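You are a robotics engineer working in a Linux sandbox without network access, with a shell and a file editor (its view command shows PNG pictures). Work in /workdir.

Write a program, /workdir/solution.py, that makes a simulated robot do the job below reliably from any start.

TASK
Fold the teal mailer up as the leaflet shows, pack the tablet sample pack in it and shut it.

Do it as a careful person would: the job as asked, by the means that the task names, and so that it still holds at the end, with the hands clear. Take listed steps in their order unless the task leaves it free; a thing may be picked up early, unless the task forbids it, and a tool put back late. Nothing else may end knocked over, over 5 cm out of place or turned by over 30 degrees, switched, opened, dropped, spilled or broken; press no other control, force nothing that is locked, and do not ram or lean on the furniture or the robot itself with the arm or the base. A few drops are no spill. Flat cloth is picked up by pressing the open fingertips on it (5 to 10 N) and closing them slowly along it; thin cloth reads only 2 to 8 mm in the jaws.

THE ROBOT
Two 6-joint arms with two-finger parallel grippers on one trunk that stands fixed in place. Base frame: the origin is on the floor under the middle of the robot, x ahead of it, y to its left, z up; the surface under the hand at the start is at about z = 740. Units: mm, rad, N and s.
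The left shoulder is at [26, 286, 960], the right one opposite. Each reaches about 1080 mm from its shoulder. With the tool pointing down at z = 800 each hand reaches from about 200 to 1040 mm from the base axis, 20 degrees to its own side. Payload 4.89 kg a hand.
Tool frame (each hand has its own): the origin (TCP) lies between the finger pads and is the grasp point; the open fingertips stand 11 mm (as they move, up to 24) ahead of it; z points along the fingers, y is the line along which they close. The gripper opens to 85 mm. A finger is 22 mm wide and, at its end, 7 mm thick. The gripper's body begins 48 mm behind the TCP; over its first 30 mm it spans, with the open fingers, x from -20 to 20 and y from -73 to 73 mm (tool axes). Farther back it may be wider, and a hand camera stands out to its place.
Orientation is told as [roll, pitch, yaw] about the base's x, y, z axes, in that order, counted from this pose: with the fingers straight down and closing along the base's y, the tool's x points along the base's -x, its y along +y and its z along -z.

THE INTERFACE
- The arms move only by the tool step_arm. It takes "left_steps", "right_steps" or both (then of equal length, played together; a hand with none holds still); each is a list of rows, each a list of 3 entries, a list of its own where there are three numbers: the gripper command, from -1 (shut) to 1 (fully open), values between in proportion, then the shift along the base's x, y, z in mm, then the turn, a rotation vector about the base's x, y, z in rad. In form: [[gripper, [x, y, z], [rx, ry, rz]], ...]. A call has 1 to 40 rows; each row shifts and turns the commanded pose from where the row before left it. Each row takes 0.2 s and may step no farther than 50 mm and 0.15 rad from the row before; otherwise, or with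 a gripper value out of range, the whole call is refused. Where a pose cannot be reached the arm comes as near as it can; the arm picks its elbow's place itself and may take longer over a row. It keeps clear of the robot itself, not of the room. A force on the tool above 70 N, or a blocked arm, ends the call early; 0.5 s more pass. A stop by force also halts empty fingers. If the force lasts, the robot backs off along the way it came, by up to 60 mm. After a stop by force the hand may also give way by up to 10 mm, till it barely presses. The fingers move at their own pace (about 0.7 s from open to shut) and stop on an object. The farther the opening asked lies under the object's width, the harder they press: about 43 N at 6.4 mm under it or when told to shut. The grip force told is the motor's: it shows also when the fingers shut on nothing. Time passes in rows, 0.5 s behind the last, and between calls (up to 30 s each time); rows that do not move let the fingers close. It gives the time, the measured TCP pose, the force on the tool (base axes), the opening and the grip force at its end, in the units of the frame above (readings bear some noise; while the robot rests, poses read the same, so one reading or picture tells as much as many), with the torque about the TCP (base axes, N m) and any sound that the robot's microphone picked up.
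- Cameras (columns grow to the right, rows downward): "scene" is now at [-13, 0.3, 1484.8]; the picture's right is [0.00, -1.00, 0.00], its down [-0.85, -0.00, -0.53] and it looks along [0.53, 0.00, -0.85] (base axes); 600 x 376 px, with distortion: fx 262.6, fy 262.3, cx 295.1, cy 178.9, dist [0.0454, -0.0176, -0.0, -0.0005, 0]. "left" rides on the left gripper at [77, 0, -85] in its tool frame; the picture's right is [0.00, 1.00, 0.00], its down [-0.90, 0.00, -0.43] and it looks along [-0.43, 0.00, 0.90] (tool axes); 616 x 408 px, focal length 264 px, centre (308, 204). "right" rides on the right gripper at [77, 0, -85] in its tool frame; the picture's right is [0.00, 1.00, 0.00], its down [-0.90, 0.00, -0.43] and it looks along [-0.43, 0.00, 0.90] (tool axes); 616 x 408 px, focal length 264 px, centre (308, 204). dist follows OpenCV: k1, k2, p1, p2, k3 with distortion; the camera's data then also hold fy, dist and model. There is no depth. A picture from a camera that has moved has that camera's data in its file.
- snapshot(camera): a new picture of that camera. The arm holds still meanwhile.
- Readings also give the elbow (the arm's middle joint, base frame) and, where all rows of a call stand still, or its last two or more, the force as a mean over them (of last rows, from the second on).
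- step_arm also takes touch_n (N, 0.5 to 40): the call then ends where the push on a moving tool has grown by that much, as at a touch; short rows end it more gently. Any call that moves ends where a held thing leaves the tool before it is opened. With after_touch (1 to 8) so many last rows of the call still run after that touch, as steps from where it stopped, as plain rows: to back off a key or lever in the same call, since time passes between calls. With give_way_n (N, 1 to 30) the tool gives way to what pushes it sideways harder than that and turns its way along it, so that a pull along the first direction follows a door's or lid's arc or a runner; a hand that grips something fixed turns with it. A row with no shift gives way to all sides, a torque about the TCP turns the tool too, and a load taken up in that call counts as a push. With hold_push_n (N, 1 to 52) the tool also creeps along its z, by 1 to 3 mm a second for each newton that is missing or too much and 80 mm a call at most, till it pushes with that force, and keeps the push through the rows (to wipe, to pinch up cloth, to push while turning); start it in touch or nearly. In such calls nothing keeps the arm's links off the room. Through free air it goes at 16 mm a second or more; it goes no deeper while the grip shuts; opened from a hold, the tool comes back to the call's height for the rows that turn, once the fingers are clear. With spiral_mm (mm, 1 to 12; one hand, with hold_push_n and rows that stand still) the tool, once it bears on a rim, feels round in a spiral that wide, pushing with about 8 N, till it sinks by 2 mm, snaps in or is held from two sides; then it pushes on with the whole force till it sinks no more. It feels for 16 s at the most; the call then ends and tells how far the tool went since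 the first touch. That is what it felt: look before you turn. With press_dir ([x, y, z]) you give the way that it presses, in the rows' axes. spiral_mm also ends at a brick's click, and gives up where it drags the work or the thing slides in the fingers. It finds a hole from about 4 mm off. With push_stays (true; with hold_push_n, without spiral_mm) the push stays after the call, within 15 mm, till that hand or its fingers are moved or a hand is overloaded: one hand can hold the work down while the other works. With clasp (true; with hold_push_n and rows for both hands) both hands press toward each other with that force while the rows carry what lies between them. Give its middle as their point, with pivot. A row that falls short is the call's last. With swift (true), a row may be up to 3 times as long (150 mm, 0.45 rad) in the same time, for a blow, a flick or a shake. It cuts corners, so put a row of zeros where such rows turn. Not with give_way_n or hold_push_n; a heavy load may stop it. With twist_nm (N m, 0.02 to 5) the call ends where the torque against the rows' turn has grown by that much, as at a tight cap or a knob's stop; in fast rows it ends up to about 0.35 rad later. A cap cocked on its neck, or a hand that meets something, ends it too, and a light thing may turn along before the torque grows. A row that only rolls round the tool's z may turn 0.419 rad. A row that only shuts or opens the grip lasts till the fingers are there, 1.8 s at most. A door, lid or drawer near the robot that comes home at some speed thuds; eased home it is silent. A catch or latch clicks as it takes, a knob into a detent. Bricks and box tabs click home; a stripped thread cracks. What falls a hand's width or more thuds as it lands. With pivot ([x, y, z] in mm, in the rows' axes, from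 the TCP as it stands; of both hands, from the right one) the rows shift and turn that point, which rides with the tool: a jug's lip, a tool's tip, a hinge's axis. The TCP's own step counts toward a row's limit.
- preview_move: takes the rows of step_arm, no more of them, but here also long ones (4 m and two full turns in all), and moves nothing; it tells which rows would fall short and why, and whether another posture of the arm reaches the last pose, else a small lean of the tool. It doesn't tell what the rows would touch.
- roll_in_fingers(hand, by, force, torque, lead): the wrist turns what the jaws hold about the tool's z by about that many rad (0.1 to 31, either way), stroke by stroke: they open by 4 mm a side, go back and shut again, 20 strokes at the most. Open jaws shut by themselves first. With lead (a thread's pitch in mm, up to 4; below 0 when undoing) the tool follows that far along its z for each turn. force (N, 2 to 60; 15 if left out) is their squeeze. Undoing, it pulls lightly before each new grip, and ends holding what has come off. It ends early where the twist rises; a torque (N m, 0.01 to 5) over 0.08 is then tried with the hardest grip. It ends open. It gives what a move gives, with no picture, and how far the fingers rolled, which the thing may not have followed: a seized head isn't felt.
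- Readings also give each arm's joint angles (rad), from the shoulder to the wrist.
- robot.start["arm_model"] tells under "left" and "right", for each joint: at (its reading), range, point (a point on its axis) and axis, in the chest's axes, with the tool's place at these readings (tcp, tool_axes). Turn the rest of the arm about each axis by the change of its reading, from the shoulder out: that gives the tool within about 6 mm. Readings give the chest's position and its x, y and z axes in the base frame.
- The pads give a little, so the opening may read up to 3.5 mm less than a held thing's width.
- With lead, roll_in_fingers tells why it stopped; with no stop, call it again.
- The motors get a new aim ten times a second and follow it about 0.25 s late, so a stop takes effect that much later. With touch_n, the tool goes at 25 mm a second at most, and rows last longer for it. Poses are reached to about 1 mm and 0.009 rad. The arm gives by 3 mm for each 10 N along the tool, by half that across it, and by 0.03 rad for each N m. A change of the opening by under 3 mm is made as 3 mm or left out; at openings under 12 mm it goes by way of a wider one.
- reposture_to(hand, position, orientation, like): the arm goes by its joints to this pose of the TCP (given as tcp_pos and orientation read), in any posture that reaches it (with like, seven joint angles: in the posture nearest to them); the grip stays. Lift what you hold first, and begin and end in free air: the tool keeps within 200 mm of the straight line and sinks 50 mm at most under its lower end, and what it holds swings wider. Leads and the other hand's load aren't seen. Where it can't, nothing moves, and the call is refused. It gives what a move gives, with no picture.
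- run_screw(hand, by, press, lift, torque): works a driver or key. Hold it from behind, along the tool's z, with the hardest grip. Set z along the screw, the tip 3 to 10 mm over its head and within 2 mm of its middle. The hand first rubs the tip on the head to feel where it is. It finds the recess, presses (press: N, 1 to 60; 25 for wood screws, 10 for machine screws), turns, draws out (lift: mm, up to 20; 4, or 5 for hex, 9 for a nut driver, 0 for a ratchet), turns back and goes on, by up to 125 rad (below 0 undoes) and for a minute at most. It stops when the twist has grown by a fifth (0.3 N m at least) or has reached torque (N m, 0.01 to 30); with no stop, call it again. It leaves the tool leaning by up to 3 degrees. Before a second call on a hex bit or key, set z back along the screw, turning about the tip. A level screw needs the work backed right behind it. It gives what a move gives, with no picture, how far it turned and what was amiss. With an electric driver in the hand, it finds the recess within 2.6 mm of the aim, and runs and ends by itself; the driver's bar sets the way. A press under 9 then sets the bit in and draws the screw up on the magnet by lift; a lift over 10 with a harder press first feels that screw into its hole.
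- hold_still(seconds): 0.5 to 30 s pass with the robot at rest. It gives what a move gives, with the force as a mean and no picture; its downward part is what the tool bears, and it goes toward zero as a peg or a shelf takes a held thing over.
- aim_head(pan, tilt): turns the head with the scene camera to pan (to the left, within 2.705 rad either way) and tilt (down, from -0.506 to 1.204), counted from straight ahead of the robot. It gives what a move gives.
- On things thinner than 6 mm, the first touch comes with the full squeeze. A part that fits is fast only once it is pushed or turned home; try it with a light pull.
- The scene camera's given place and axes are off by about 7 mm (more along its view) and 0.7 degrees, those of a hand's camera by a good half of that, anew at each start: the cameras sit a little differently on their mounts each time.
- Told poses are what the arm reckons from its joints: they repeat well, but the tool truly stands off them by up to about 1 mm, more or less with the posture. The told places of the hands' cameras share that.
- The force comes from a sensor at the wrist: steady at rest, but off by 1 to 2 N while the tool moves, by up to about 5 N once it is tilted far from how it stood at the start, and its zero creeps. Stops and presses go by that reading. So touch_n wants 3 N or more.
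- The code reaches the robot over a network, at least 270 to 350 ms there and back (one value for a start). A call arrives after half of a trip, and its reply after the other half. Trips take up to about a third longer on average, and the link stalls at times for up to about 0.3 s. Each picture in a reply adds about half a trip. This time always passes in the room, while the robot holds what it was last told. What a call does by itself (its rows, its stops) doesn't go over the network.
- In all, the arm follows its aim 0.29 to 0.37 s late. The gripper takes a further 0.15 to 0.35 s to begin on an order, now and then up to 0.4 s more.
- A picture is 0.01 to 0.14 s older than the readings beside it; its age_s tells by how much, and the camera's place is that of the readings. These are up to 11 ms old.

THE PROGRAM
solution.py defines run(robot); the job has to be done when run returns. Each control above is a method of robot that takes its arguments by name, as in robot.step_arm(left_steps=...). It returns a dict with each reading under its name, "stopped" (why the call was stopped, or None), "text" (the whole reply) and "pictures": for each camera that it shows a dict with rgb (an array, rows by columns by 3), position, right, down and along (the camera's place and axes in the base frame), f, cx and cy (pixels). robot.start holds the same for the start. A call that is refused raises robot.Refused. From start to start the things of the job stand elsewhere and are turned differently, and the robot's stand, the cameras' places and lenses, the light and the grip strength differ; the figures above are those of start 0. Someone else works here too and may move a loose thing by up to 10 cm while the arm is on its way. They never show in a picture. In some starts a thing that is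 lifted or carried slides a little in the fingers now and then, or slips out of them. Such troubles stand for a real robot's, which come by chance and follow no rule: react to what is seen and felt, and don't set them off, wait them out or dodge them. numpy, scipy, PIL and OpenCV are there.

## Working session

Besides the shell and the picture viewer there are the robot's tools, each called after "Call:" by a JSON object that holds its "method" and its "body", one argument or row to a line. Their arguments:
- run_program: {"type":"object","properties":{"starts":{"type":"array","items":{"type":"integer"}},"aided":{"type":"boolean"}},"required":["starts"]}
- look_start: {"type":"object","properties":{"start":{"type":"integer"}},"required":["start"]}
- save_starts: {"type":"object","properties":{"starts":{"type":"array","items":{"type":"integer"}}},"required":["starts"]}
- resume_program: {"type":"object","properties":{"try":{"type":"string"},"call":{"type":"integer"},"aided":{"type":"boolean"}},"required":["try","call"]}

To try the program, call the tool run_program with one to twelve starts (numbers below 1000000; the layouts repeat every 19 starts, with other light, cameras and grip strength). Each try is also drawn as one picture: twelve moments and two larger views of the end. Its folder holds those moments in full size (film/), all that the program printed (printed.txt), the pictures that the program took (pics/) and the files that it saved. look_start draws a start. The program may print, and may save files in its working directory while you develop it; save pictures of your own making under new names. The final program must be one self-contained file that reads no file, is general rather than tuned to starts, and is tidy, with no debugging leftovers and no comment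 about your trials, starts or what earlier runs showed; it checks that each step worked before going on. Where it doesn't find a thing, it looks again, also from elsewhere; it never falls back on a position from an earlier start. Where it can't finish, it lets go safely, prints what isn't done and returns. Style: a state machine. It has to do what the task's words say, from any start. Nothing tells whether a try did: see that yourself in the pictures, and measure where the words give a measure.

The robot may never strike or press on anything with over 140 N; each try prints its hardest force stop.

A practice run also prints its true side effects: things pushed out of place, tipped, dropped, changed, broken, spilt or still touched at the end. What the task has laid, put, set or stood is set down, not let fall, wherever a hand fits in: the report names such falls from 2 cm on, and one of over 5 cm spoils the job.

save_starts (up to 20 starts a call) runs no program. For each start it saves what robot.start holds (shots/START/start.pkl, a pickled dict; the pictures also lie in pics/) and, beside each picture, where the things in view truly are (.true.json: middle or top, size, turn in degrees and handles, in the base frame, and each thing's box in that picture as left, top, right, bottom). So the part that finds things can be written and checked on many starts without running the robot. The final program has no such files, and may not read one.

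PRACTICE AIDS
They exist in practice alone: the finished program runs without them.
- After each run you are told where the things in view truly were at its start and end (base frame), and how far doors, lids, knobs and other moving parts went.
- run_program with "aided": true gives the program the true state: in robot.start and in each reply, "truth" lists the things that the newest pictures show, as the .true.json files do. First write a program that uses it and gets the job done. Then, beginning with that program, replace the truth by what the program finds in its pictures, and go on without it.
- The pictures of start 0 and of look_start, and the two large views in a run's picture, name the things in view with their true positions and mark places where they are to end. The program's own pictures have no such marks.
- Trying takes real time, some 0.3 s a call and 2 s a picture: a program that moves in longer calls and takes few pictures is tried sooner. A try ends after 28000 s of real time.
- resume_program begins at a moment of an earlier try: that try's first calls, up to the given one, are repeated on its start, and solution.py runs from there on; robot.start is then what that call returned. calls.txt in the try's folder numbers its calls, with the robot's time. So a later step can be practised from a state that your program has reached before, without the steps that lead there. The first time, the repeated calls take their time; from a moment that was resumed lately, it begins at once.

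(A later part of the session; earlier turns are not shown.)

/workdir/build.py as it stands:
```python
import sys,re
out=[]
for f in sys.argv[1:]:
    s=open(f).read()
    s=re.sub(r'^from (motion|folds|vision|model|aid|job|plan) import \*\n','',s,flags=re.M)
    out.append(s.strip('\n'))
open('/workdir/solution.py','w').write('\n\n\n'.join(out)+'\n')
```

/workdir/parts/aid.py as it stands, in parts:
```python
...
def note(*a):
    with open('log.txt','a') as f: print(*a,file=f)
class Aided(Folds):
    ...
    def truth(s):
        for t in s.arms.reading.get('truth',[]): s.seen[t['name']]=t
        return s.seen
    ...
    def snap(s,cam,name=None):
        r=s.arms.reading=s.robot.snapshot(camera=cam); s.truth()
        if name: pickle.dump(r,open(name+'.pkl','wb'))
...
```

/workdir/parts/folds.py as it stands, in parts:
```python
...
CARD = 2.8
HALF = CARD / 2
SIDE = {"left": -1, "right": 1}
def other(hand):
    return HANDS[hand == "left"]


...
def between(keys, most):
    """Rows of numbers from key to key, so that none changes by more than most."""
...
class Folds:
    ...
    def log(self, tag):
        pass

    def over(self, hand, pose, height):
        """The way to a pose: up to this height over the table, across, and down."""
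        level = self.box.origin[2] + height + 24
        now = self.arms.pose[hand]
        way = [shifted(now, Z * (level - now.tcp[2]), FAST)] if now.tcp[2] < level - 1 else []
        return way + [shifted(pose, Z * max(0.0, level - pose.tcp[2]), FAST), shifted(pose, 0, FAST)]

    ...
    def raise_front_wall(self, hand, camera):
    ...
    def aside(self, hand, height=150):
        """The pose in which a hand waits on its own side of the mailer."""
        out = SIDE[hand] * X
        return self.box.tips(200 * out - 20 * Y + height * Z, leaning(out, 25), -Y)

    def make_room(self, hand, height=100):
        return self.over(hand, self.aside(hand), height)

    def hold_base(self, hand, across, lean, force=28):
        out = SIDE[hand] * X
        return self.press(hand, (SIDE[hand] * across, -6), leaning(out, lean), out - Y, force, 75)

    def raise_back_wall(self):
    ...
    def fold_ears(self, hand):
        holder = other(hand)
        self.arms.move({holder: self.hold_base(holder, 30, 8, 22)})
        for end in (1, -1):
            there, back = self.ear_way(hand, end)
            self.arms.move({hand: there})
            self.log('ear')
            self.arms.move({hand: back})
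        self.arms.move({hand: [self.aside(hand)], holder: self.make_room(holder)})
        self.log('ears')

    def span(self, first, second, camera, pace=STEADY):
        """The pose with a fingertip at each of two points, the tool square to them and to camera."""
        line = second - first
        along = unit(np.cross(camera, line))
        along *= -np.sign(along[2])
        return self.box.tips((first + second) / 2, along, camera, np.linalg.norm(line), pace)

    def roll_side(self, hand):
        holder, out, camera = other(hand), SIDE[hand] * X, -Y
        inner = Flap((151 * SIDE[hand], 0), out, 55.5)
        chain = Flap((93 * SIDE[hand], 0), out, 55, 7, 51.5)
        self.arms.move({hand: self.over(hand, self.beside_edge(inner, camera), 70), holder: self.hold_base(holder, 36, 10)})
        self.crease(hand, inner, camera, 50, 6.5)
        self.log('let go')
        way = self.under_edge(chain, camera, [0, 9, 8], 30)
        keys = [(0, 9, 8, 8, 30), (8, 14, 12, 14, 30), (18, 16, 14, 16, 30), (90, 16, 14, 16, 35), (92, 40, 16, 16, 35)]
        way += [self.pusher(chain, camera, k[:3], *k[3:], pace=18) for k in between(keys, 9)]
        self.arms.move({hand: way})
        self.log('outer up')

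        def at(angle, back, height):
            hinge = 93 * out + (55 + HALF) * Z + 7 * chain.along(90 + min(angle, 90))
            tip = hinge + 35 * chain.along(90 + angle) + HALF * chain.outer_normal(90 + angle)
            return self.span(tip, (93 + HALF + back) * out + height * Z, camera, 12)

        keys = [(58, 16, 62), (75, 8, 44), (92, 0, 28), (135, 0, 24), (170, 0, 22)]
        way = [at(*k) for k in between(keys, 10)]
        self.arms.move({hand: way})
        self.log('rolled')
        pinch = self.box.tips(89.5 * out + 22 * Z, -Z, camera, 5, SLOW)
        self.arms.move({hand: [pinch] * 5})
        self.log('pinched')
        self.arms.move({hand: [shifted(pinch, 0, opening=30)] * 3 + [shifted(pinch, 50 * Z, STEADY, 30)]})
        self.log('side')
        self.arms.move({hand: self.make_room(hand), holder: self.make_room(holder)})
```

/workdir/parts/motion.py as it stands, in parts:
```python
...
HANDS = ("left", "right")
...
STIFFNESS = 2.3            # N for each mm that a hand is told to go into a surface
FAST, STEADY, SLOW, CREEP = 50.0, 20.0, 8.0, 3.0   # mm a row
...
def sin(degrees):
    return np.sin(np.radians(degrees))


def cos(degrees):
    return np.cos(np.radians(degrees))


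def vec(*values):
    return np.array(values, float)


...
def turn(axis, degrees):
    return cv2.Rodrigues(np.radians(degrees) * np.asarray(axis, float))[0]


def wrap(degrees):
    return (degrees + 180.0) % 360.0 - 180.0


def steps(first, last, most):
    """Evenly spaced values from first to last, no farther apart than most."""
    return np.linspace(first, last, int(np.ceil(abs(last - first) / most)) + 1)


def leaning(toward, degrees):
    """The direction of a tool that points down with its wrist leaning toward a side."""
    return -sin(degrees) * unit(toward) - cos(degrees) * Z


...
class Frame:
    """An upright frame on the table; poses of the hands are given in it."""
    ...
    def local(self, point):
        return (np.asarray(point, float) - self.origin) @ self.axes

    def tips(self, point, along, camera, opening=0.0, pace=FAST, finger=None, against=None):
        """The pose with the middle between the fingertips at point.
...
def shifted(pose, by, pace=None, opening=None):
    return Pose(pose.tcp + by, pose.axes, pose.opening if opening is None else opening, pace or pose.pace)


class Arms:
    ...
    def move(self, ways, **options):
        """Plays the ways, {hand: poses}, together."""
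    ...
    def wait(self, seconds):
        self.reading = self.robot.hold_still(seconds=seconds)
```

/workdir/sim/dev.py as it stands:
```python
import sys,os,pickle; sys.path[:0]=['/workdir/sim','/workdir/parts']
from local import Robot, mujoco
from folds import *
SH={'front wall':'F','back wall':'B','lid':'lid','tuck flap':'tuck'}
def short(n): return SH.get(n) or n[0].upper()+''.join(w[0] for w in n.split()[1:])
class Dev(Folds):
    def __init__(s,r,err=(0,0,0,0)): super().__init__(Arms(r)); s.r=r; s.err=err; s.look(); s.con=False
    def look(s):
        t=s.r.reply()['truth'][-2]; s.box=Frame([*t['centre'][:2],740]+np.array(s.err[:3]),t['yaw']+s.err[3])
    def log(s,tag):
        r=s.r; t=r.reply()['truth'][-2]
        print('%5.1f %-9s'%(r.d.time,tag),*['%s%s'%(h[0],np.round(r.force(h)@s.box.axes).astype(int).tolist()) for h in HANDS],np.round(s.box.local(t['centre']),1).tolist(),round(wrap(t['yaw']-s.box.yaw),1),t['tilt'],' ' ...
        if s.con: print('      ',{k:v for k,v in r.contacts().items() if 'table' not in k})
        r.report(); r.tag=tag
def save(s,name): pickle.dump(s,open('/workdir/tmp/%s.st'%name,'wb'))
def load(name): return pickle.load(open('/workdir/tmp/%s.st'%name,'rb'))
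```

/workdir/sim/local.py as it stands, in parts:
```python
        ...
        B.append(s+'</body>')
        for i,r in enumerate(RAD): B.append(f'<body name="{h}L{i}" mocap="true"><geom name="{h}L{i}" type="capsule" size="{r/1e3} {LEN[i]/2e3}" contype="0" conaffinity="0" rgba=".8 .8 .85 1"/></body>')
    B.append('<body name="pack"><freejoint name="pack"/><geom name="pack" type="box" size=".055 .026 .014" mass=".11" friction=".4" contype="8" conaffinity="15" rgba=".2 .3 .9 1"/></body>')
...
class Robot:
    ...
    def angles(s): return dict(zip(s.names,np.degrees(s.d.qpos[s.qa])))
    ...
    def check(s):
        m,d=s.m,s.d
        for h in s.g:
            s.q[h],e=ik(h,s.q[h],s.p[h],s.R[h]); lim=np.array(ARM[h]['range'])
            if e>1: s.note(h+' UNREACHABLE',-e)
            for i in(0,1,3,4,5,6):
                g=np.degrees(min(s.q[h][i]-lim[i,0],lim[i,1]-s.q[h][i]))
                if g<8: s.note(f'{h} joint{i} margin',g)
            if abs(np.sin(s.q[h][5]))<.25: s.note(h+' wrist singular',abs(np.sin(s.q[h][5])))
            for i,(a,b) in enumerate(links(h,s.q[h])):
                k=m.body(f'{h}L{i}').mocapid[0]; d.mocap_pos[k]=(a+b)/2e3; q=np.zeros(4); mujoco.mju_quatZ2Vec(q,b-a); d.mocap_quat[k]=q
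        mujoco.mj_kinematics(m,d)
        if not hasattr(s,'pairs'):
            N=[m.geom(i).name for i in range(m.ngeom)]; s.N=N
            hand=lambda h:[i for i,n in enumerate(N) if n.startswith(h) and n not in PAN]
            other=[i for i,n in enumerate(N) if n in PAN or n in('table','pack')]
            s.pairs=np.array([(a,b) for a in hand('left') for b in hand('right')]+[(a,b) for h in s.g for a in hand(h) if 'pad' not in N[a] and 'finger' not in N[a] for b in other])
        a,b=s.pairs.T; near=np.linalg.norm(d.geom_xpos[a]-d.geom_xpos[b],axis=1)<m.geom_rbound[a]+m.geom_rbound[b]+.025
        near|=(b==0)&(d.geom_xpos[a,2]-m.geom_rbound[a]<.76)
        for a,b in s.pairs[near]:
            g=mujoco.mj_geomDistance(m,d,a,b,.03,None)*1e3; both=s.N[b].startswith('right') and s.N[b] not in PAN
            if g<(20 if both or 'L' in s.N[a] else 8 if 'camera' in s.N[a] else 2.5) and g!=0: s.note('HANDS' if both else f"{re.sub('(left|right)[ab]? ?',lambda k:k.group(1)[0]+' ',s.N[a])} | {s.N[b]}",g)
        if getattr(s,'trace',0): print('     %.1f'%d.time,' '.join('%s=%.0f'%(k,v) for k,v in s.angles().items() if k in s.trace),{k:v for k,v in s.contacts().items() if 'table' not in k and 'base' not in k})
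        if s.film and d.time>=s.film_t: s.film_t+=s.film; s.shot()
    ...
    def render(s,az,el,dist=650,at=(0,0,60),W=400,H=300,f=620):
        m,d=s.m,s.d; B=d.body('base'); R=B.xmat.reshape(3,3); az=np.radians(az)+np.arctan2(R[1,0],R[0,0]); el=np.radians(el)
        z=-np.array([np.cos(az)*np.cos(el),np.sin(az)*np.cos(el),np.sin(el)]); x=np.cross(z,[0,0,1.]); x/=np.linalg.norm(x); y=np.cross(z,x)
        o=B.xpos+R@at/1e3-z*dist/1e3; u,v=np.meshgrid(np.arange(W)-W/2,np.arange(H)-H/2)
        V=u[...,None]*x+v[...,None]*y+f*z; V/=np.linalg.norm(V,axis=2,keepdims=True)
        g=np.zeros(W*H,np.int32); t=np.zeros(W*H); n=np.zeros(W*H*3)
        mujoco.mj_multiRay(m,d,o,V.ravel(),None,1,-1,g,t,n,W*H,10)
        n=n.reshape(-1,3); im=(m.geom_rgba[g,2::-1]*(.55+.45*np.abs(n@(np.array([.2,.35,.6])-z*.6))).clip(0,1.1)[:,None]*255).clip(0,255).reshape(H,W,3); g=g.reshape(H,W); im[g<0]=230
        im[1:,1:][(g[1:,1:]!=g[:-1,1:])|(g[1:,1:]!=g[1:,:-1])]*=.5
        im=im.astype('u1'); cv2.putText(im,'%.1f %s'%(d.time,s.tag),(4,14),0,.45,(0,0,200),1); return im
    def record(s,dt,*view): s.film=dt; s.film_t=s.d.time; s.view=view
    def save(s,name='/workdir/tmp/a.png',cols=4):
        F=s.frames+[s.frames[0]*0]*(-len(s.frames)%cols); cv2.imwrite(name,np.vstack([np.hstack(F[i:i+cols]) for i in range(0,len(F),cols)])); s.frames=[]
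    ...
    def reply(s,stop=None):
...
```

View /workdir/tmp/a.png

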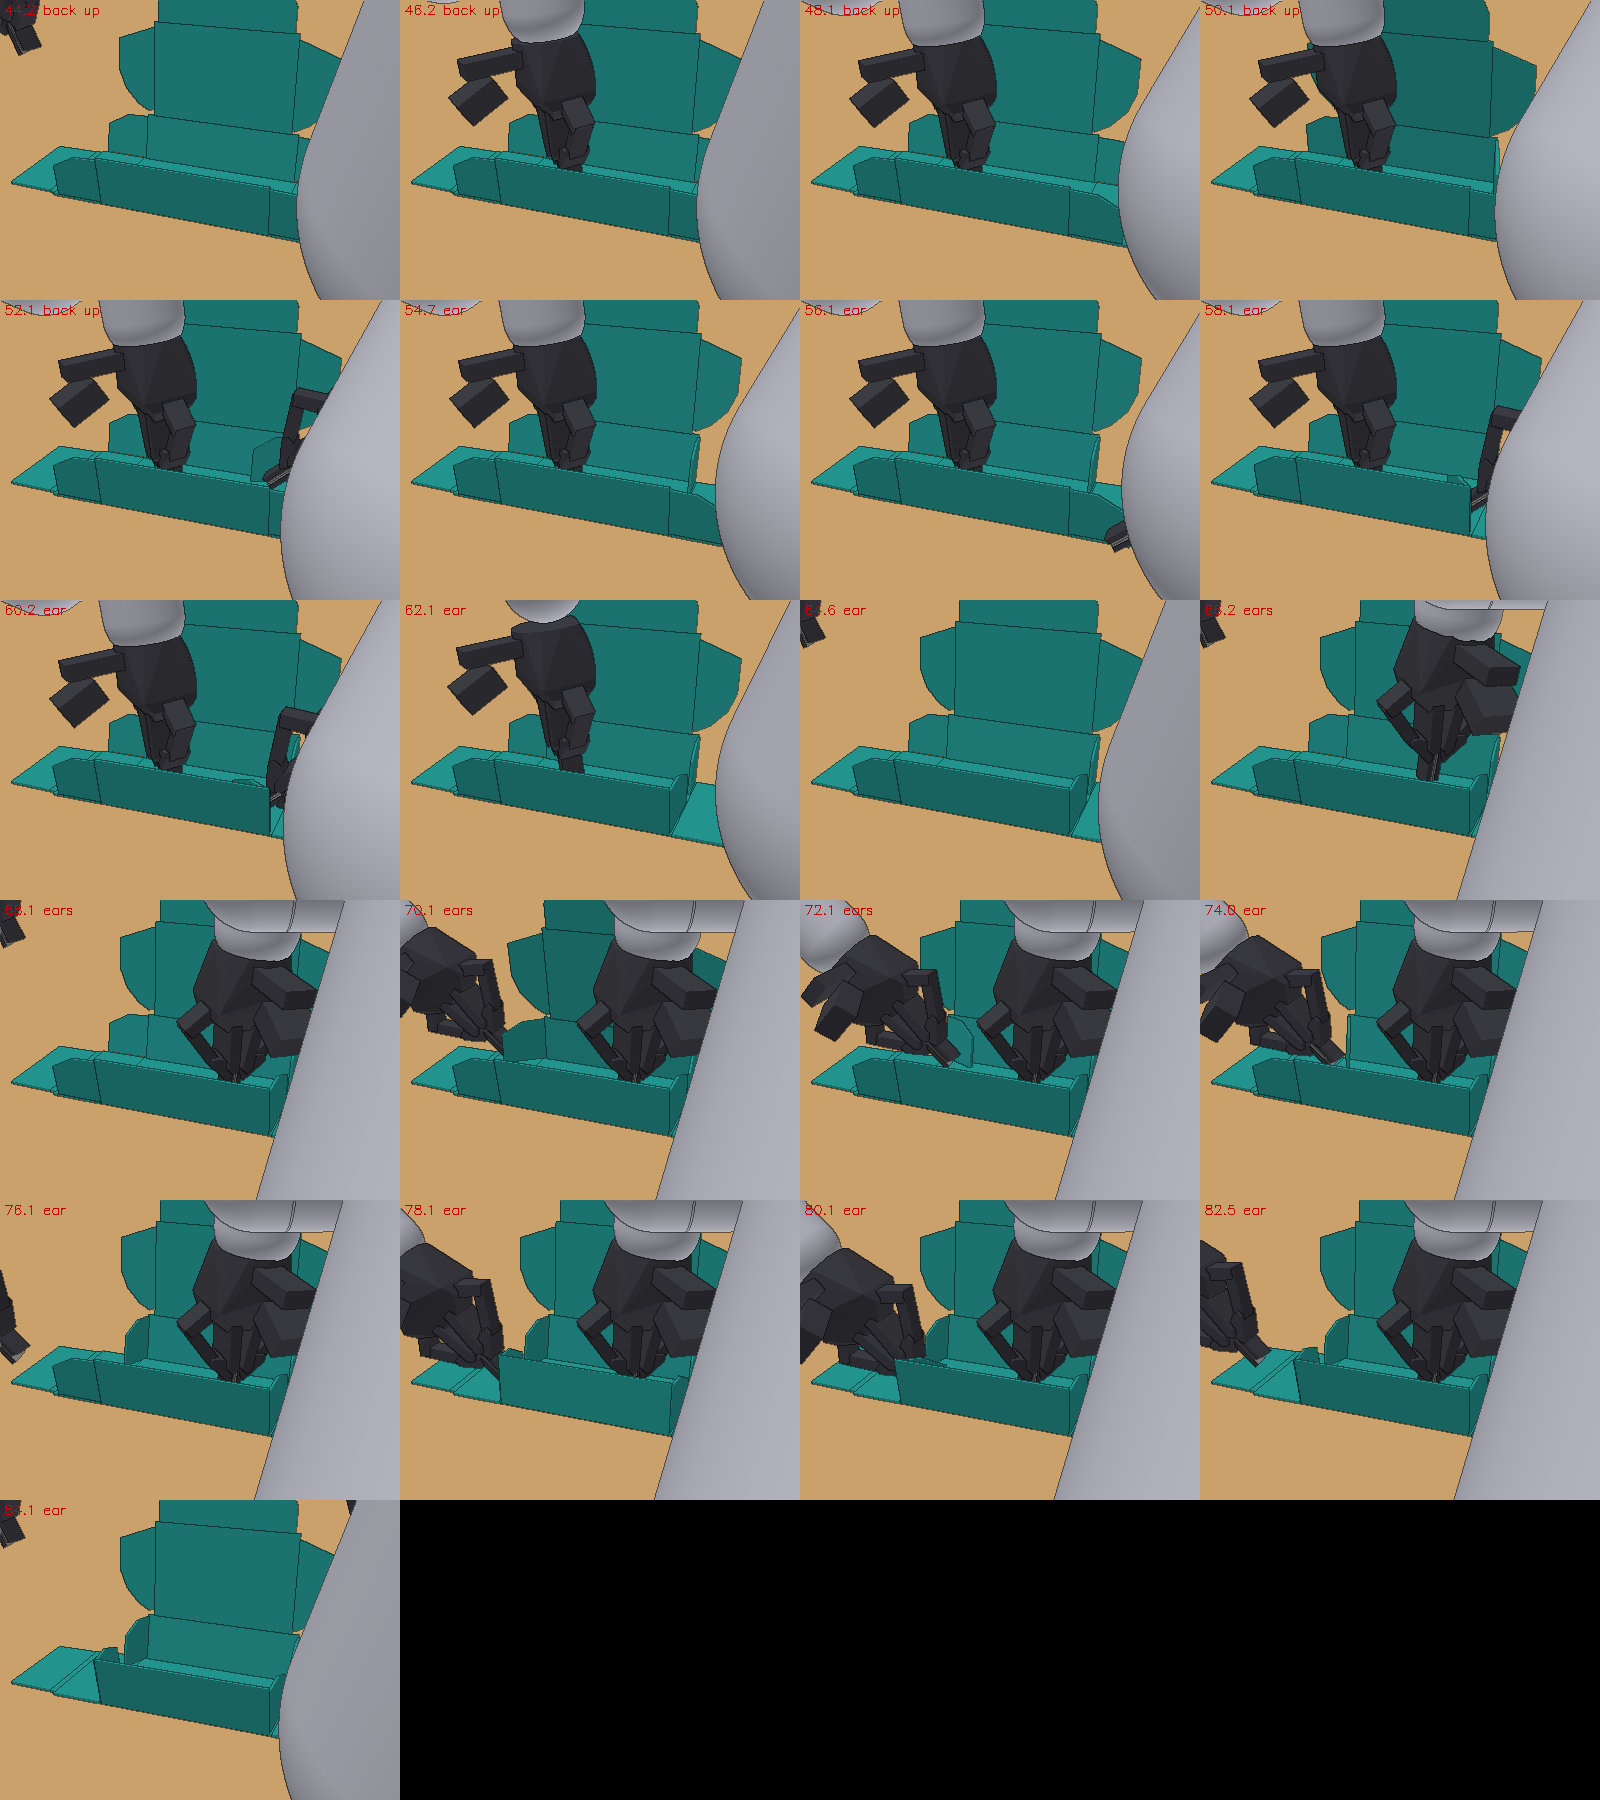

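```bash
cd /workdir && sed -i 's/leaning(out, lean), out - Y, force, 75)/leaning(out - 0.6 * Y, lean), out - Y, force, 75)/; s/(SIDE\[hand\] \* across, -6)/(SIDE[hand] * across, -2)/; s/self.hold_base(holder, 30, 8, 22)/self.hold_base(holder, 30, 14, 22)/; s/self.hold_base(holder, 36, 10)/self.hold_base(holder, 36, 13)/' parts/folds.py && sed -i 's/^        for i,(a,b) in enumerate(links(h,s.q\[h\])):/&/; s/mujoco.mj_multiRay(m,d,o,V.ravel(),None,1,-1,g,t,n,W\*H,10)/mujoco.mj_multiRay(m,d,o,V.ravel(),np.array([1,0,0,0,0,0],"u1"),1,-1,g,t,n,W*H,10)/; s/contype="0" conaffinity="0" rgba=".8 .8 .85 1"/contype="0" conaffinity="0" group="{int(i<2)}" rgba=".8 .8 .85 1"/' sim/local.py && cd sim && cat > t2.py <<'E'
from dev import *
j=load('ears'); r=j.r
r.m.geom_group[[i for i,n in enumerate(r.N) if 'L0' in n or 'L1' in n]]=1
j.look(); r.record(1.6,-80,12,420,(70,0,60))
j.roll_side('right'); r.frames=r.frames[5:]; r.save(); r.film=0; j.roll_side('left');save(j,'sides')
E
time python t2.py | cut -c1-260
```

```text
 93.2 creased   l[-2, 0, 33] r[12, 0, 9] [-1.0, -0.1, 1.3] 0.0 0.0 F=81 B=79 lid=6 Rfe=86 Rbe=85 Rwt=13 Riw=36 Lfe=86 Lbe=86
 94.9 let go    l[-2, 0, 33] r[0, 0, 0] [-0.8, -0.1, 1.3] 0.0 0.0 F=81 B=79 lid=6 Rfe=86 Rbe=85 Rwt=1 Riw=13 Lfe=86 Lbe=86
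100.2 outer up  l[-1, 0, 32] r[2, 0, 5] [-0.6, 0.0, 1.2] 0.0 0.0 F=81 B=78 lid=5 Rfe=113 Rbe=108 Row=94 Rwt=19 Riw=34 Lfe=86 Lbe=86
103.9 rolled    l[-1, 0, 33] r[-3, 0, 3] [-0.5, 0.2, 1.2] 0.1 0.0 F=82 B=79 lid=6 Rfe=90 Rbe=90 Row=90 Rwt=26 Riw=139 Lfe=86 Lbe=86
105.6 pinched   l[-1, 0, 32] r[2, 0, 4] [-0.5, 0.2, 1.2] 0.0 0.0 F=82 B=81 lid=5 Rfe=90 Rbe=90 Row=90 Rwt=43 Riw=136 Lfe=86 Lbe=86
107.5 side      l[0, 0, 33] r[0, 0, 0] [-0.3, 0.2, 1.3] 0.0 0.0 F=82 B=81 lid=5 Rfe=86 Rbe=86 Row=49 Rwt=18 Riw=83 Lfe=86 Lbe=86
118.2 creased   l[-12, 1, 9] r[3, 0, 32] [1.2, 0.3, 1.2] 0.0 0.1 F=82 B=81 lid=5 Rfe=86 Rbe=86 Row=44 Rwt=20 Riw=89 Lfe=86 Lbe=86 Lwt=13 Liw=36
   ! r coupler | right inner wall -0.0
119.9 let go    l[0, 0, 0] r[2, 0, 32] [0.8, 0.3, 1.2] 0.0 0.1 F=82 B=81 lid=5 Rfe=86 Rbe=86 Row=44 Rwt=20 Riw=89 Lfe=86 Lbe=86 Lwt=1 Liw=13
   ! r coupler | right inner wall -0.1
125.2 outer up  l[-3, 0, 5] r[1, 0, 32] [0.4, 0.2, 1.2] 0.0 0.0 F=82 B=81 lid=5 Rfe=86 Rbe=86 Row=44 Rwt=20 Riw=90 Lfe=112 Lbe=109 Low=93 Lwt=20 Liw=33
   ! r coupler | right inner wall -0.1
128.9 rolled    l[1, 0, 5] r[1, 0, 32] [0.1, 0.5, 1.2] 0.0 0.0 F=88 B=88 lid=6 Rfe=86 Rbe=86 Row=43 Rwt=20 Riw=90 Lfe=90 Lbe=90 Low=90 Lwt=110 Liw=57
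   ! r coupler | right inner wall -0.0; l L4 | tuck flap 13.2
   [click left]
130.6 pinched   l[-1, 0, 5] r[1, 0, 32] [0.1, 0.5, 1.2] 0.0 0.0 F=86 B=85 lid=5 Rfe=86 Rbe=86 Row=43 Rwt=20 Riw=89 Lfe=90 Lbe=90 Low=90 Lwt=90 Liw=90
   ! r coupler | right inner wall -0.1
132.5 side      l[0, 0, 0] r[0, 0, 32] [0.0, 0.5, 1.2] 0.0 0.1 F=86 B=85 lid=5 Rfe=86 Rbe=86 Row=43 Rwt=20 Riw=89 Lfe=90 Lbe=90 Low=90 Lwt=90 Liw=90
   ! r coupler | right inner wall -0.0
real	0m26.446s
user	0m26.385s
sys	0m0.192s
```

View /workdir/tmp/a.png

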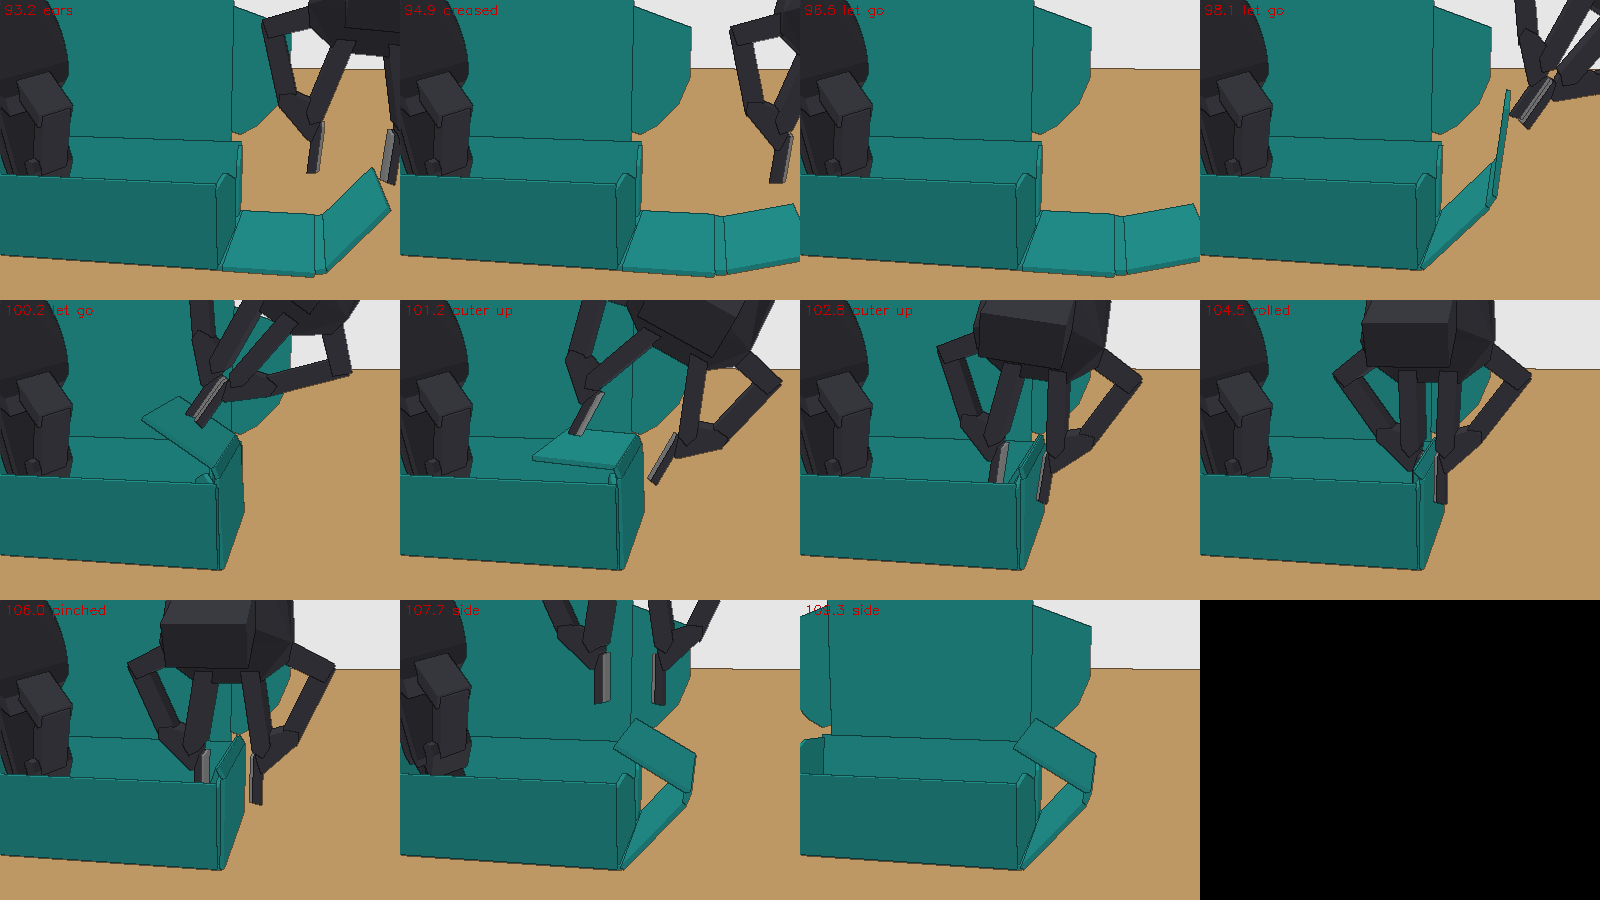

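```bash
cd /workdir && python - <<'E'
s=open('parts/folds.py').read()
s=s.replace("""        self.log('pinched')
        self.arms.move({hand: [shifted(pinch, 0, opening=30)] * 3""","""        self.log('pinched')
        pinch = shifted(pinch, -12 * Z, CREEP)
        self.arms.move({hand: [pinch]})
        self.log('seated')
        self.arms.move({hand: [shifted(pinch, 0, opening=30)] * 3""").replace("[shifted(pinch, 50 * Z, STEADY, 30)]","[shifted(pinch, 60 * Z, STEADY, 30)]")
s+='''
    def grip_front_wall(self, box, camera, opening, height=26, pace=FAST):
        return box.tips((28, -56.5, height), -Z, camera, opening, pace)

    def carry(self, hand, camera, frames):
        """Slides the mailer through these frames by its front wall."""
        above = self.box.tips((28, -62, 75), -Z, camera, 55)
        down = self.box.tips((28, -60, 26), -Z, camera, 55, STEADY)
        self.arms.move({hand: self.over(hand, above, 90) + [down] + [self.grip_front_wall(self.box, camera, 0)] * 4})
        self.log('gripped')
        self.arms.move({hand: [self.grip_front_wall(box, camera, 0, 27, 30) for box in frames]})
        self.box = frames[-1]
        self.arms.move({hand: [self.grip_front_wall(self.box, camera, 0)] + [self.grip_front_wall(self.box, camera, 40)] * 4
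                        + [self.grip_front_wall(self.box, camera, 40, 90, STEADY)]})
        self.log('carried')

    def hold_wall(self, hand, force=22):
        """The way to hold the tray down by the top of a finished side."""
        out = SIDE[hand] * X
        pose = self.box.tips(97 * out - 18 * Y + 56.4 * Z, leaning(out, 22), out)
        near = shifted(pose, 8 * Z)
        push = self.box.axes @ leaning(out, 8) * force / STIFFNESS
        return self.over(hand, near, 90) + [near, shifted(pose, push, CREEP + 1)]

    def pack_grip(self, pack, camera, opening, height=0.0, pace=FAST):
        return pack.tips((0, 0, 14 + height), -Z, camera, opening, pace)

    def pick_pack(self, hand, pack, camera):
        way = self.over(hand, self.pack_grip(pack, camera, 80, 30), 110) + [self.pack_grip(pack, camera, 80, 0, SLOW)]
        self.arms.move({hand: way + [self.pack_grip(pack, camera, 40)] * 4 + [self.pack_grip(pack, camera, 40, 100, STEADY)]})
        self.log('picked')

    def put_pack_in(self, hand):
        out = SIDE[hand] * X

        def at(back, height, opening, pace):
            return self.box.tips((0, back, CARD + 14 + height), leaning(-Y, 4), out, opening, pace)

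        self.arms.move({other(hand): self.hold_wall(other(hand)), hand: [shifted(at(-50, 100, 40, 30), self.box.axes @ out * 150)]})
        self.arms.move({hand: [at(-50, 100, 40, 30), at(-35, 66, 40, STEADY), at(0, 60, 40, 12), at(1, 8, 40, 12), at(1, 1.5, 40, CREEP)]})
        self.log('down')
        self.arms.move({hand: [at(1, 1.5, 58, CREEP)] * 4 + [at(1, 20, 58, SLOW), at(-4, 45, 58, STEADY), at(-50, 75, 58, STEADY)]})
        self.log('packed')
        self.arms.move({hand: [self.aside(hand)]})

    def lid_axes(self, angle):
        """The lid's hinge, and the directions up along the lid and out of its inner face."""
        return vec(0, 56.5, 55 + HALF), cos(angle) * Z - sin(angle) * Y, -sin(angle) * Z - cos(angle) * Y

    def fold_wing(self, hand, lid):
        out = SIDE[hand] * X
        hinge, up, front = self.lid_axes(lid)
        along, camera = -cos(35) * out - sin(35) * up, sin(35) * out - cos(35) * up

        def at(angle, opening, height=42, radius=33, gap=0.0, pace=12):
            point = hinge + 82 * out + height * up + radius * (cos(angle) * out + sin(angle) * front)
            point += (HALF + gap) * (sin(angle) * out - cos(angle) * front) + 11 * camera
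            point -= front * np.interp(angle, [70, 100], [7, 0])
            return self.box.tips(point, along, camera, opening, pace, finger=front)

        start = at(0, 0, gap=22, pace=FAST)
        way = [shifted(start, self.box.axes @ (60 * out + 30 * Z)), start]
        way += [at(a, 0) for a in steps(0, 85, 13)] + [at(95, w, 50) for w in (12, 24, 36, 46, 46, 46)]
        self.arms.move({hand: way})
        self.log('wing 95')
        way = [at(a, w, 60, 31) for a, w in ((110, 42), (125, 36), (140, 27), (155, 17), (168, 9))]
        self.arms.move({hand: way + way[-1:] * 12})
        self.log('wing over')
        way = [at(a, w, 60, 31) for a, w in ((155, 20), (135, 36), (115, 46))] + [at(90, 46, 60, 31, 30, STEADY)]
        self.arms.move({hand: way + [shifted(way[-1], self.box.axes @ (60 * out + 20 * Z), FAST)]})
        self.log('wing')

    def fold_tuck(self, hand, lid):
        camera = SIDE[hand] * X

        def at(lid, tuck, opening, depth=14, pace=STEADY):
            hinge, up, _ = self.lid_axes(lid)
            along = self.lid_axes(lid + tuck)[1]
            return self.box.tips(hinge + 109.5 * up + depth * along, -along, camera, opening, pace)

        above = at(lid, 0, 70, 70, FAST)
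        self.arms.move({hand: self.over(hand, above, 240) + [at(lid, 0, 70)] + [at(lid, 0, 6)] * 4})
        self.log('forked')
        self.arms.move({hand: [at(*k, 6) for k in between([(lid, 0), (lid - 10, 50), (lid - 10, 104)], 8)]})
        self.log('tuck over')
        way = [at(*k, 6) for k in between([(lid - 10, 104), (lid, 52)], 8)]
        self.arms.move({hand: way + [at(lid, 52, 40)] * 3 + [at(lid, 52, 40, 70)]})
        self.log('tuck')

    def shut_lid(self, hand, lid):
        camera = SIDE[hand] * X

        def on_tuck(lid, tuck, radius=26):
            hinge, up, _ = self.lid_axes(lid)
            _, along, inner = self.lid_axes(lid + tuck)
            return hinge + 109.5 * up + radius * along - HALF * inner

        def on_lid(lid):
            hinge, up, inner = self.lid_axes(lid)
            return hinge + 85 * up - HALF * inner

        def pushing(tuck, opening, pace=SLOW):
            return self.box.tips(on_tuck(lid + 4, tuck), leaning(Y, 28 - lid), camera, opening, pace, finger=-Y)

        def both(lid):
            return self.span(on_tuck(lid, 114), on_lid(lid), camera, 14)

        def on_top(lid, lean, height=0.0, pace=SLOW):
            return self.box.tips(on_lid(lid) + height * Z, leaning(-Y, lean), camera, both(70).opening + 3, pace, finger=Y)

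        start = pushing(40, 50, FAST)
        way = [shifted(start, self.box.axes @ vec(0, -30, 70)), shifted(start, 30 * Z)]
        way += [pushing(a, 50) for a in steps(40, 114, 12)] + [both(lid + 8)] * 3
        self.arms.move({hand: way})
        self.log('cornered')
        self.arms.move({hand: [both(a) for a in steps(lid + 8, 71, 7)]})
        self.log('entered')
        self.arms.move({hand: [on_top(72, 30), on_top(73, 10), on_top(75, -8), on_top(84, -8), on_top(90, -8, -2, CREEP)]})
        self.log('down')
        self.arms.wait(4)
        self.arms.move({hand: [on_top(90, -8, 15, CREEP), on_top(90, -8, 80, STEADY)]})
        self.log('shut')
'''
open('parts/folds.py','w').write(s)
E
cd sim && cat > t2.py <<'E'
from dev import *
j=load('ears'); r=j.r
r.m.geom_group[[i for i,n in enumerate(r.N) if 'L0' in n or 'L1' in n]]=1
j.look(); j.roll_side('right'); j.roll_side('left');save(j,'sides')
E
cat > t3.py <<'E'
from dev import *
j=load('sides'); r=j.r; j.look()
t=r.reply()['truth'][-1]; r.record(2.4,-10,15,600,(0,0,90))
j.pick_pack('left',Frame([*t['centre'][:2],740],t['yaw']),-X); j.put_pack_in('left'); print(j.box.local(r.reply()['truth'][-1]['centre']))
lid=lambda: r.angles()['lid']+r.angles()['back wall']-90
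j.fold_wing('left',lid())
j.arms.move({h:j.make_room(h) for h in HANDS}); j.arms.move({'left':j.hold_wall('left')})
j.fold_wing('right',lid()); r.frames=r.frames[4:]; save(j,'wings')
j.fold_tuck('right',lid()); save(j,'tuck'); j.shut_lid('right',lid())
r.frames=[cv2.resize(f,(280,210),interpolation=cv2.INTER_AREA) for f in r.frames]; r.save(cols=6)
E
python t2.py | cut -c1-200 | grep -v "creased\|let go"; python t3.py | sed 's/Rfe.*Riw=90//; s/Lfe.*Liw=90//' | cut -c1-260
```

```text
100.2 outer up  l[-1, 0, 32] r[2, 0, 5] [-0.6, 0.0, 1.2] 0.0 0.0 F=81 B=78 lid=5 Rfe=113 Rbe=108 Row=94 Rwt=19 Riw=34 Lfe=86 Lbe=86
103.9 rolled    l[-1, 0, 33] r[-3, 0, 3] [-0.5, 0.2, 1.2] 0.1 0.0 F=82 B=79 lid=6 Rfe=90 Rbe=90 Row=90 Rwt=26 Riw=139 Lfe=86 Lbe=86
105.6 pinched   l[-1, 0, 32] r[2, 0, 4] [-0.5, 0.2, 1.2] 0.0 0.0 F=82 B=81 lid=5 Rfe=90 Rbe=90 Row=90 Rwt=43 Riw=136 Lfe=86 Lbe=86
107.3 seated    l[-1, 0, 32] r[2, 0, 17] [-0.4, 0.1, 1.2] 0.0 0.0 F=82 B=82 lid=6 Rfe=90 Rbe=90 Row=90 Rwt=44 Riw=135 Lfe=86 Lbe=86
   ! r link | right inner wall 1.5; r link | right wall top 2.0
109.4 side      l[0, 0, 33] r[0, 0, 0] [-0.3, 0.1, 1.3] 0.0 0.0 F=83 B=82 lid=5 Rfe=86 Rbe=86 Row=49 Rwt=19 Riw=83 Lfe=86 Lbe=86
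   ! r coupler | right inner wall -0.1
   ! r coupler | right inner wall -0.1
127.1 outer up  l[-3, 0, 5] r[1, 0, 32] [0.4, 0.1, 1.2] -0.1 0.0 F=82 B=80 lid=5 Rfe=86 Rbe=86 Row=44 Rwt=21 Riw=91 Lfe=112 Lbe=109 Low=93 Lwt=20 Liw=34
   ! r coupler | right inner wall -0.1
130.8 rolled    l[2, 0, 5] r[1, 0, 32] [0.2, 0.3, 1.2] -0.1 0.0 F=88 B=88 lid=6 Rfe=86 Rbe=86 Row=44 Rwt=21 Riw=91 Lfe=90 Lbe=90 Low=90 Lwt=109 Liw=57
   ! r coupler | right inner wall -0.0; l L4 | tuck flap 13.1
   [click left]
132.5 pinched   l[-1, 0, 5] r[1, 0, 32] [0.2, 0.3, 1.2] 0.0 0.0 F=86 B=85 lid=5 Rfe=86 Rbe=86 Row=44 Rwt=21 Riw=91 Lfe=90 Lbe=90 Low=90 Lwt=90 Liw=90
   ! r coupler | right inner wall -0.0
134.2 seated    l[-1, 4, 32] r[1, 0, 32] [0.1, 1.0, 1.1] -0.3 0.1 F=86 B=85 lid=5 Rfe=86 Rbe=86 Row=44 Rwt=21 Riw=91 Lfe=90 Lbe=90 Low=90 Lwt=91 Liw=90
   ! r coupler | right inner wall -0.1
136.3 side      l[0, 0, 0] r[0, 0, 32] [0.0, 1.0, 1.2] -0.3 0.1 F=86 B=85 lid=5 Rfe=86 Rbe=86 Row=44 Rwt=21 Riw=91 Lfe=90 Lbe=90 Low=90 Lwt=90 Liw=90
   ! r coupler | right inner wall -0.0
143.7 picked    l[0, 0, -1] r[0, 0, 0] [0.0, 0.0, 1.4] 0.0 0.0 F=86 B=85 lid=5 Rfe=86 Rbe=86 Row=50 Rwt=20 Riw=83 
   ! r coupler | right inner wall 0.6
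152.5 down      l[0, -2, 0] r[8, 0, 27] [0.2, 0.1, 1.3] 0.0 0.1 F=89 B=89 lid=-3 Rfe=86 Rbe=86 Row=45 Rwt=29 Riw=95 
   ! l coupler | tuck flap -0.1; l driver | tuck flap 0.9; l coupler | lid -0.1; l driver | lid 1.0
155.8 packed    l[0, 0, 0] r[8, 2, 26] [-0.6, 0.6, 1.3] 0.0 0.1 F=89 B=89 lid=6 Rfe=86 Rbe=86 Row=44 Rwt=29 Riw=96 
   ! l follower | lid 1.5; l driver | lid 1.1; l coupler | lid -0.0; l follower | front wall -0.0; l driver | tuck flap 1.2; l coupler | tuck flap 0.3
[-1.50278338  0.79475915 16.7       ]
165.2 wing 95   l[0, 0, 0] r[0, 0, 2] [-15.5, -35.6, 1.4] 18.1 0.0 F=87 B=88 lid=6 Rfe=90 Rbe=90 Row=33 Rwt=25 Riw=111 
   ! r driver | right lid wing -0.1; r coupler | right lid wing 0.7; l follower | left lid wing -0.1; l coupler | left lid wing -0.0
169.5 wing over l[0, 0, 0] r[0, 0, 2] [-15.5, -35.6, 1.4] 18.1 0.0 F=87 B=88 lid=6 Rfe=90 Rbe=89 Row=33 Rwt=25 Riw=111 
   ! l coupler | left lid wing -0.0; l follower | lid 1.5; l driver | left lid wing 1.0
171.8 wing      l[0, 0, 0] r[0, 0, 2] [-15.5, -35.7, 1.4] 18.1 0.0 F=87 B=85 lid=6 Rfe=89 Rbe=90 Row=33 Rwt=25 Riw=111 
   ! l driver | left lid wing 1.2; l coupler | left lid wing -0.0; l coupler | lid 0.5; l follower | left lid wing 0.0
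186.1 wing 95   l[0, 0, 0] r[0, 0, 0] [-0.0, -56.4, 1.4] 32.8 0.0 F=86 B=91 lid=9 Rfe=86 Rbe=89 Row=50 Rwt=20 Riw=83 
   ! l follower | left lid wing -0.3; l coupler | left lid wing -0.6; l driver | left lid wing -0.1
190.4 wing over l[-1, 1, 1] r[1, 0, 0] [-8.1, -53.1, 2.7] 34.5 0.8 F=85 B=88 lid=14 Rfe=86 Rbe=86 Rlw=14 Row=50 Rwt=21 Riw=85 
   ! l driver | left lid wing -0.2; l coupler | left lid wing -0.0
192.7 wing      l[0, 0, 0] r[0, 0, 0] [-9.4, -57.6, 1.4] 33.7 0.0 F=85 B=91 lid=10 Rfe=86 Rbe=89 Row=50 Rwt=20 Riw=84 
   ! l driver | left lid wing -0.0; l coupler | left lid wing 0.2
197.0 forked    l[0, 0, 0] r[0, 0, 0] [-6.4, -57.2, 1.4] 35.3 0.0 F=85 B=86 lid=15 Rfe=86 Rbe=86 Row=49 Rwt=20 Riw=83 
   ! l driver | left lid wing -0.0; l coupler | left lid wing -0.1; r follower | tuck flap -0.1
200.7 tuck over l[0, 0, 0] r[0, 0, 4] [-6.3, -57.3, 1.4] 35.3 0.0 F=88 B=91 lid=73 Rfe=92 Rbe=91 Row=48 Rwt=22 Riw=103 
   ! l driver | left lid wing -0.0; l coupler | left lid wing 0.2; r follower | tuck flap -0.0; r coupler | tuck flap -0.0; r driver | tuck flap -0.2; r body | tuck flap -0.4; r driver | lid -0.0; r coupler | lid 1.8; r L4 | tuck flap -45.6; r camera | tuck fl
204.2 tuck      l[0, 0, 0] r[0, 0, 0] [-6.3, -57.3, 1.4] 35.3 0.0 F=87 B=91 lid=41 Rfe=87 Rbe=88 Row=48 Rwt=23 Riw=98 
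   ! right UNREACHABLE -54.3; right joint4 margin 0.0; r body | lid -0.1; r body | tuck flap -0.1; r L1 | table -48.7; r L1 | base -15.8; r L1 | front wall -17.1; r L1 | right front ear 16.7; r L1 | lid -5.2; r L1 | tuck flap -49.8; r L1 | right outer wall 19.
209.5 cornered  l[0, 0, 0] r[0, 1, 1] [-6.3, -57.4, 1.4] 35.3 0.0 F=87 B=91 lid=50 Rfe=86 Rbe=89 Row=47 Rwt=23 Riw=99 
   ! r follower | tuck flap -0.0; r coupler | tuck flap 0.4
211.2 entered   l[0, 0, 0] r[2, 0, 9] [-6.4, -57.4, 1.3] 35.3 0.0 F=88 B=91 lid=82 Rfe=91 Rbe=92 Row=48 Rwt=20 Riw=104 Lfe=90 Lbe=90 Llw=-18 Low=90 Lwt=92 Liw=89
214.7 down      l[0, 0, 0] r[3, 0, 17] [-5.2, -59.4, 1.3] 34.7 0.1 F=89 B=91 lid=83 Rfe=96 Rbe=92 Row=48 Rwt=20 Riw=105 Lfe=90 Lbe=90 Llw=-19 Low=90 Lwt=92 Liw=89
221.4 shut      l[0, 0, 0] r[0, 0, 0] [-5.6, -59.7, 1.4] 34.9 0.0 F=87 B=85 lid=48 Rfe=87 Rbe=86 Row=51 Rwt=22 Riw=91 
```

```bash
cd /workdir && cat tmp/top.py && python - <<'E'
s=open('parts/folds.py').read()
s=s.replace("pinch = self.box.tips(89.5 * out + 22 * Z, -Z, camera, 5, SLOW)","pinch = self.box.tips(89.5 * out + 22 * Z, -Z, camera, 9, SLOW)")
open('parts/folds.py','w').write(s)
E
cat > tmp/e3.py <<'E'
def path(a,b,n=None):
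    ca,cb=a.point((0,45,0)),b.point((0,45,0)); d=wrap(b.yaw-a.yaw)
    n=int(max(abs(d)/6,np.linalg.norm(cb-ca)/25,1))+1
    return [Frame(ca+(cb-ca)*t-turn(Z,a.yaw+d*t)@vec(0,45,0),a.yaw+d*t) for t in np.linspace(0,1,n+1)[1:]]
def run(robot):
    j=Aided(robot); a=j.arms; T=j.truth()['tablet sample pack']
    pack=Frame([*T['centre'][:2],740],T['yaw'])
    try:
        j.pick_pack('left',pack,X)
        park=Frame([660,150,740],180)
        a.move({'left':[j.pack_grip(park,X,40,100,30),j.pack_grip(park,X,40,8,STEADY),j.pack_grip(park,X,40,0,CREEP)]+[j.pack_grip(park,X,75)]*3+[j.pack_grip(park,X,75,150)]})
        j.snap('scene'); j.look()
        j.raise_front_wall('right',X); j.look()
        a.move({'left':[j.aside('left')]})
        j.carry('right',X,path(j.box,Frame([360,-130,740],-90))); j.look()
        j.raise_back_wall(); j.look()
        j.carry('right',X,path(j.box,Frame([470,-130,740],-90)))
        a.move({'right':j.make_room('right')}); j.snap('scene'); j.look()
        j.fold_ears('right'); j.look(); j.fold_ears('left'); j.look()
        j.snap('scene','ears_scene'); j.snap('left','ears_left'); j.snap('right','ears_right')
        j.roll_side('right'); j.look(); j.roll_side('left'); j.look()
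        j.snap('scene','sides_scene'); j.snap('left','sides_left'); j.snap('right','sides_right'); j.log('end')
    except Trouble as e: note('TROUBLE',e); j.log('trouble')
E
python build.py parts/motion.py parts/folds.py parts/aid.py tmp/e3.py
```

```text
import cv2,numpy as np,pickle,json
def proj(p,X):
    d=X-np.array(p['position']); z=d@p['along']; x=d@p['right']/z; y=d@p['down']/z
    if 'dist' in p:
        k1,k2,p1,p2,k3=p['dist']; r=x*x+y*y; f=1+k1*r+k2*r*r+k3*r**3
        x,y=x*f+2*p1*x*y+p2*(r+2*x*x),y*f+p1*(r+2*y*y)+2*p2*x*y
    return p['f']*x+p['cx'],p.get('fy',p['f'])*y+p['cy']
S=.36
y,x=np.meshgrid(np.arange(500,-750,-1/S),np.arange(1150,150,-1/S))
X=np.stack([x,y,x*0+740],-1)
ims=[]
for s in range(19):
    p=pickle.load(open(f'shots/{s}/start.pkl','rb'))['pictures']['scene']
    a,b=proj(p,X)
    im=cv2.remap(p['rgb'][:,:,::-1].copy(),a.astype('f4'),b.astype('f4'),cv2.INTER_LINEAR)
    for xx in range(200,1150,200): cv2.line(im,(0,int((1150-xx)*S)),(999,int((1150-xx)*S)),(0,0,0),1); cv2.putText(im,str(xx),(0,int((1150-xx)*S)),0,.4,(0,0,255),1)
    for yy in range(-600,500,200): cv2.line(im,(int((500-yy)*S),0),(int((500-yy)*S),999),(0,0,0) if yy else (0,0,255),1)
    cv2.putText(im,str(s),(10,30),0,1,(0,0,255),2); ims.append(im)
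    for c in('scene','left','right'):
        for t in json.load(open(f'shots/{s}/pics/000_{c}.true.json'))['things']:
            if 'leaflet' in t['name'] and c=='scene': print(s,t['centre'],t['yaw'])
ims.append(im*0)
cv2.imwrite('tmp/a.png',np.vstack([np.hstack(ims[i:i+4]) for i in range(0,20,4)]))
```

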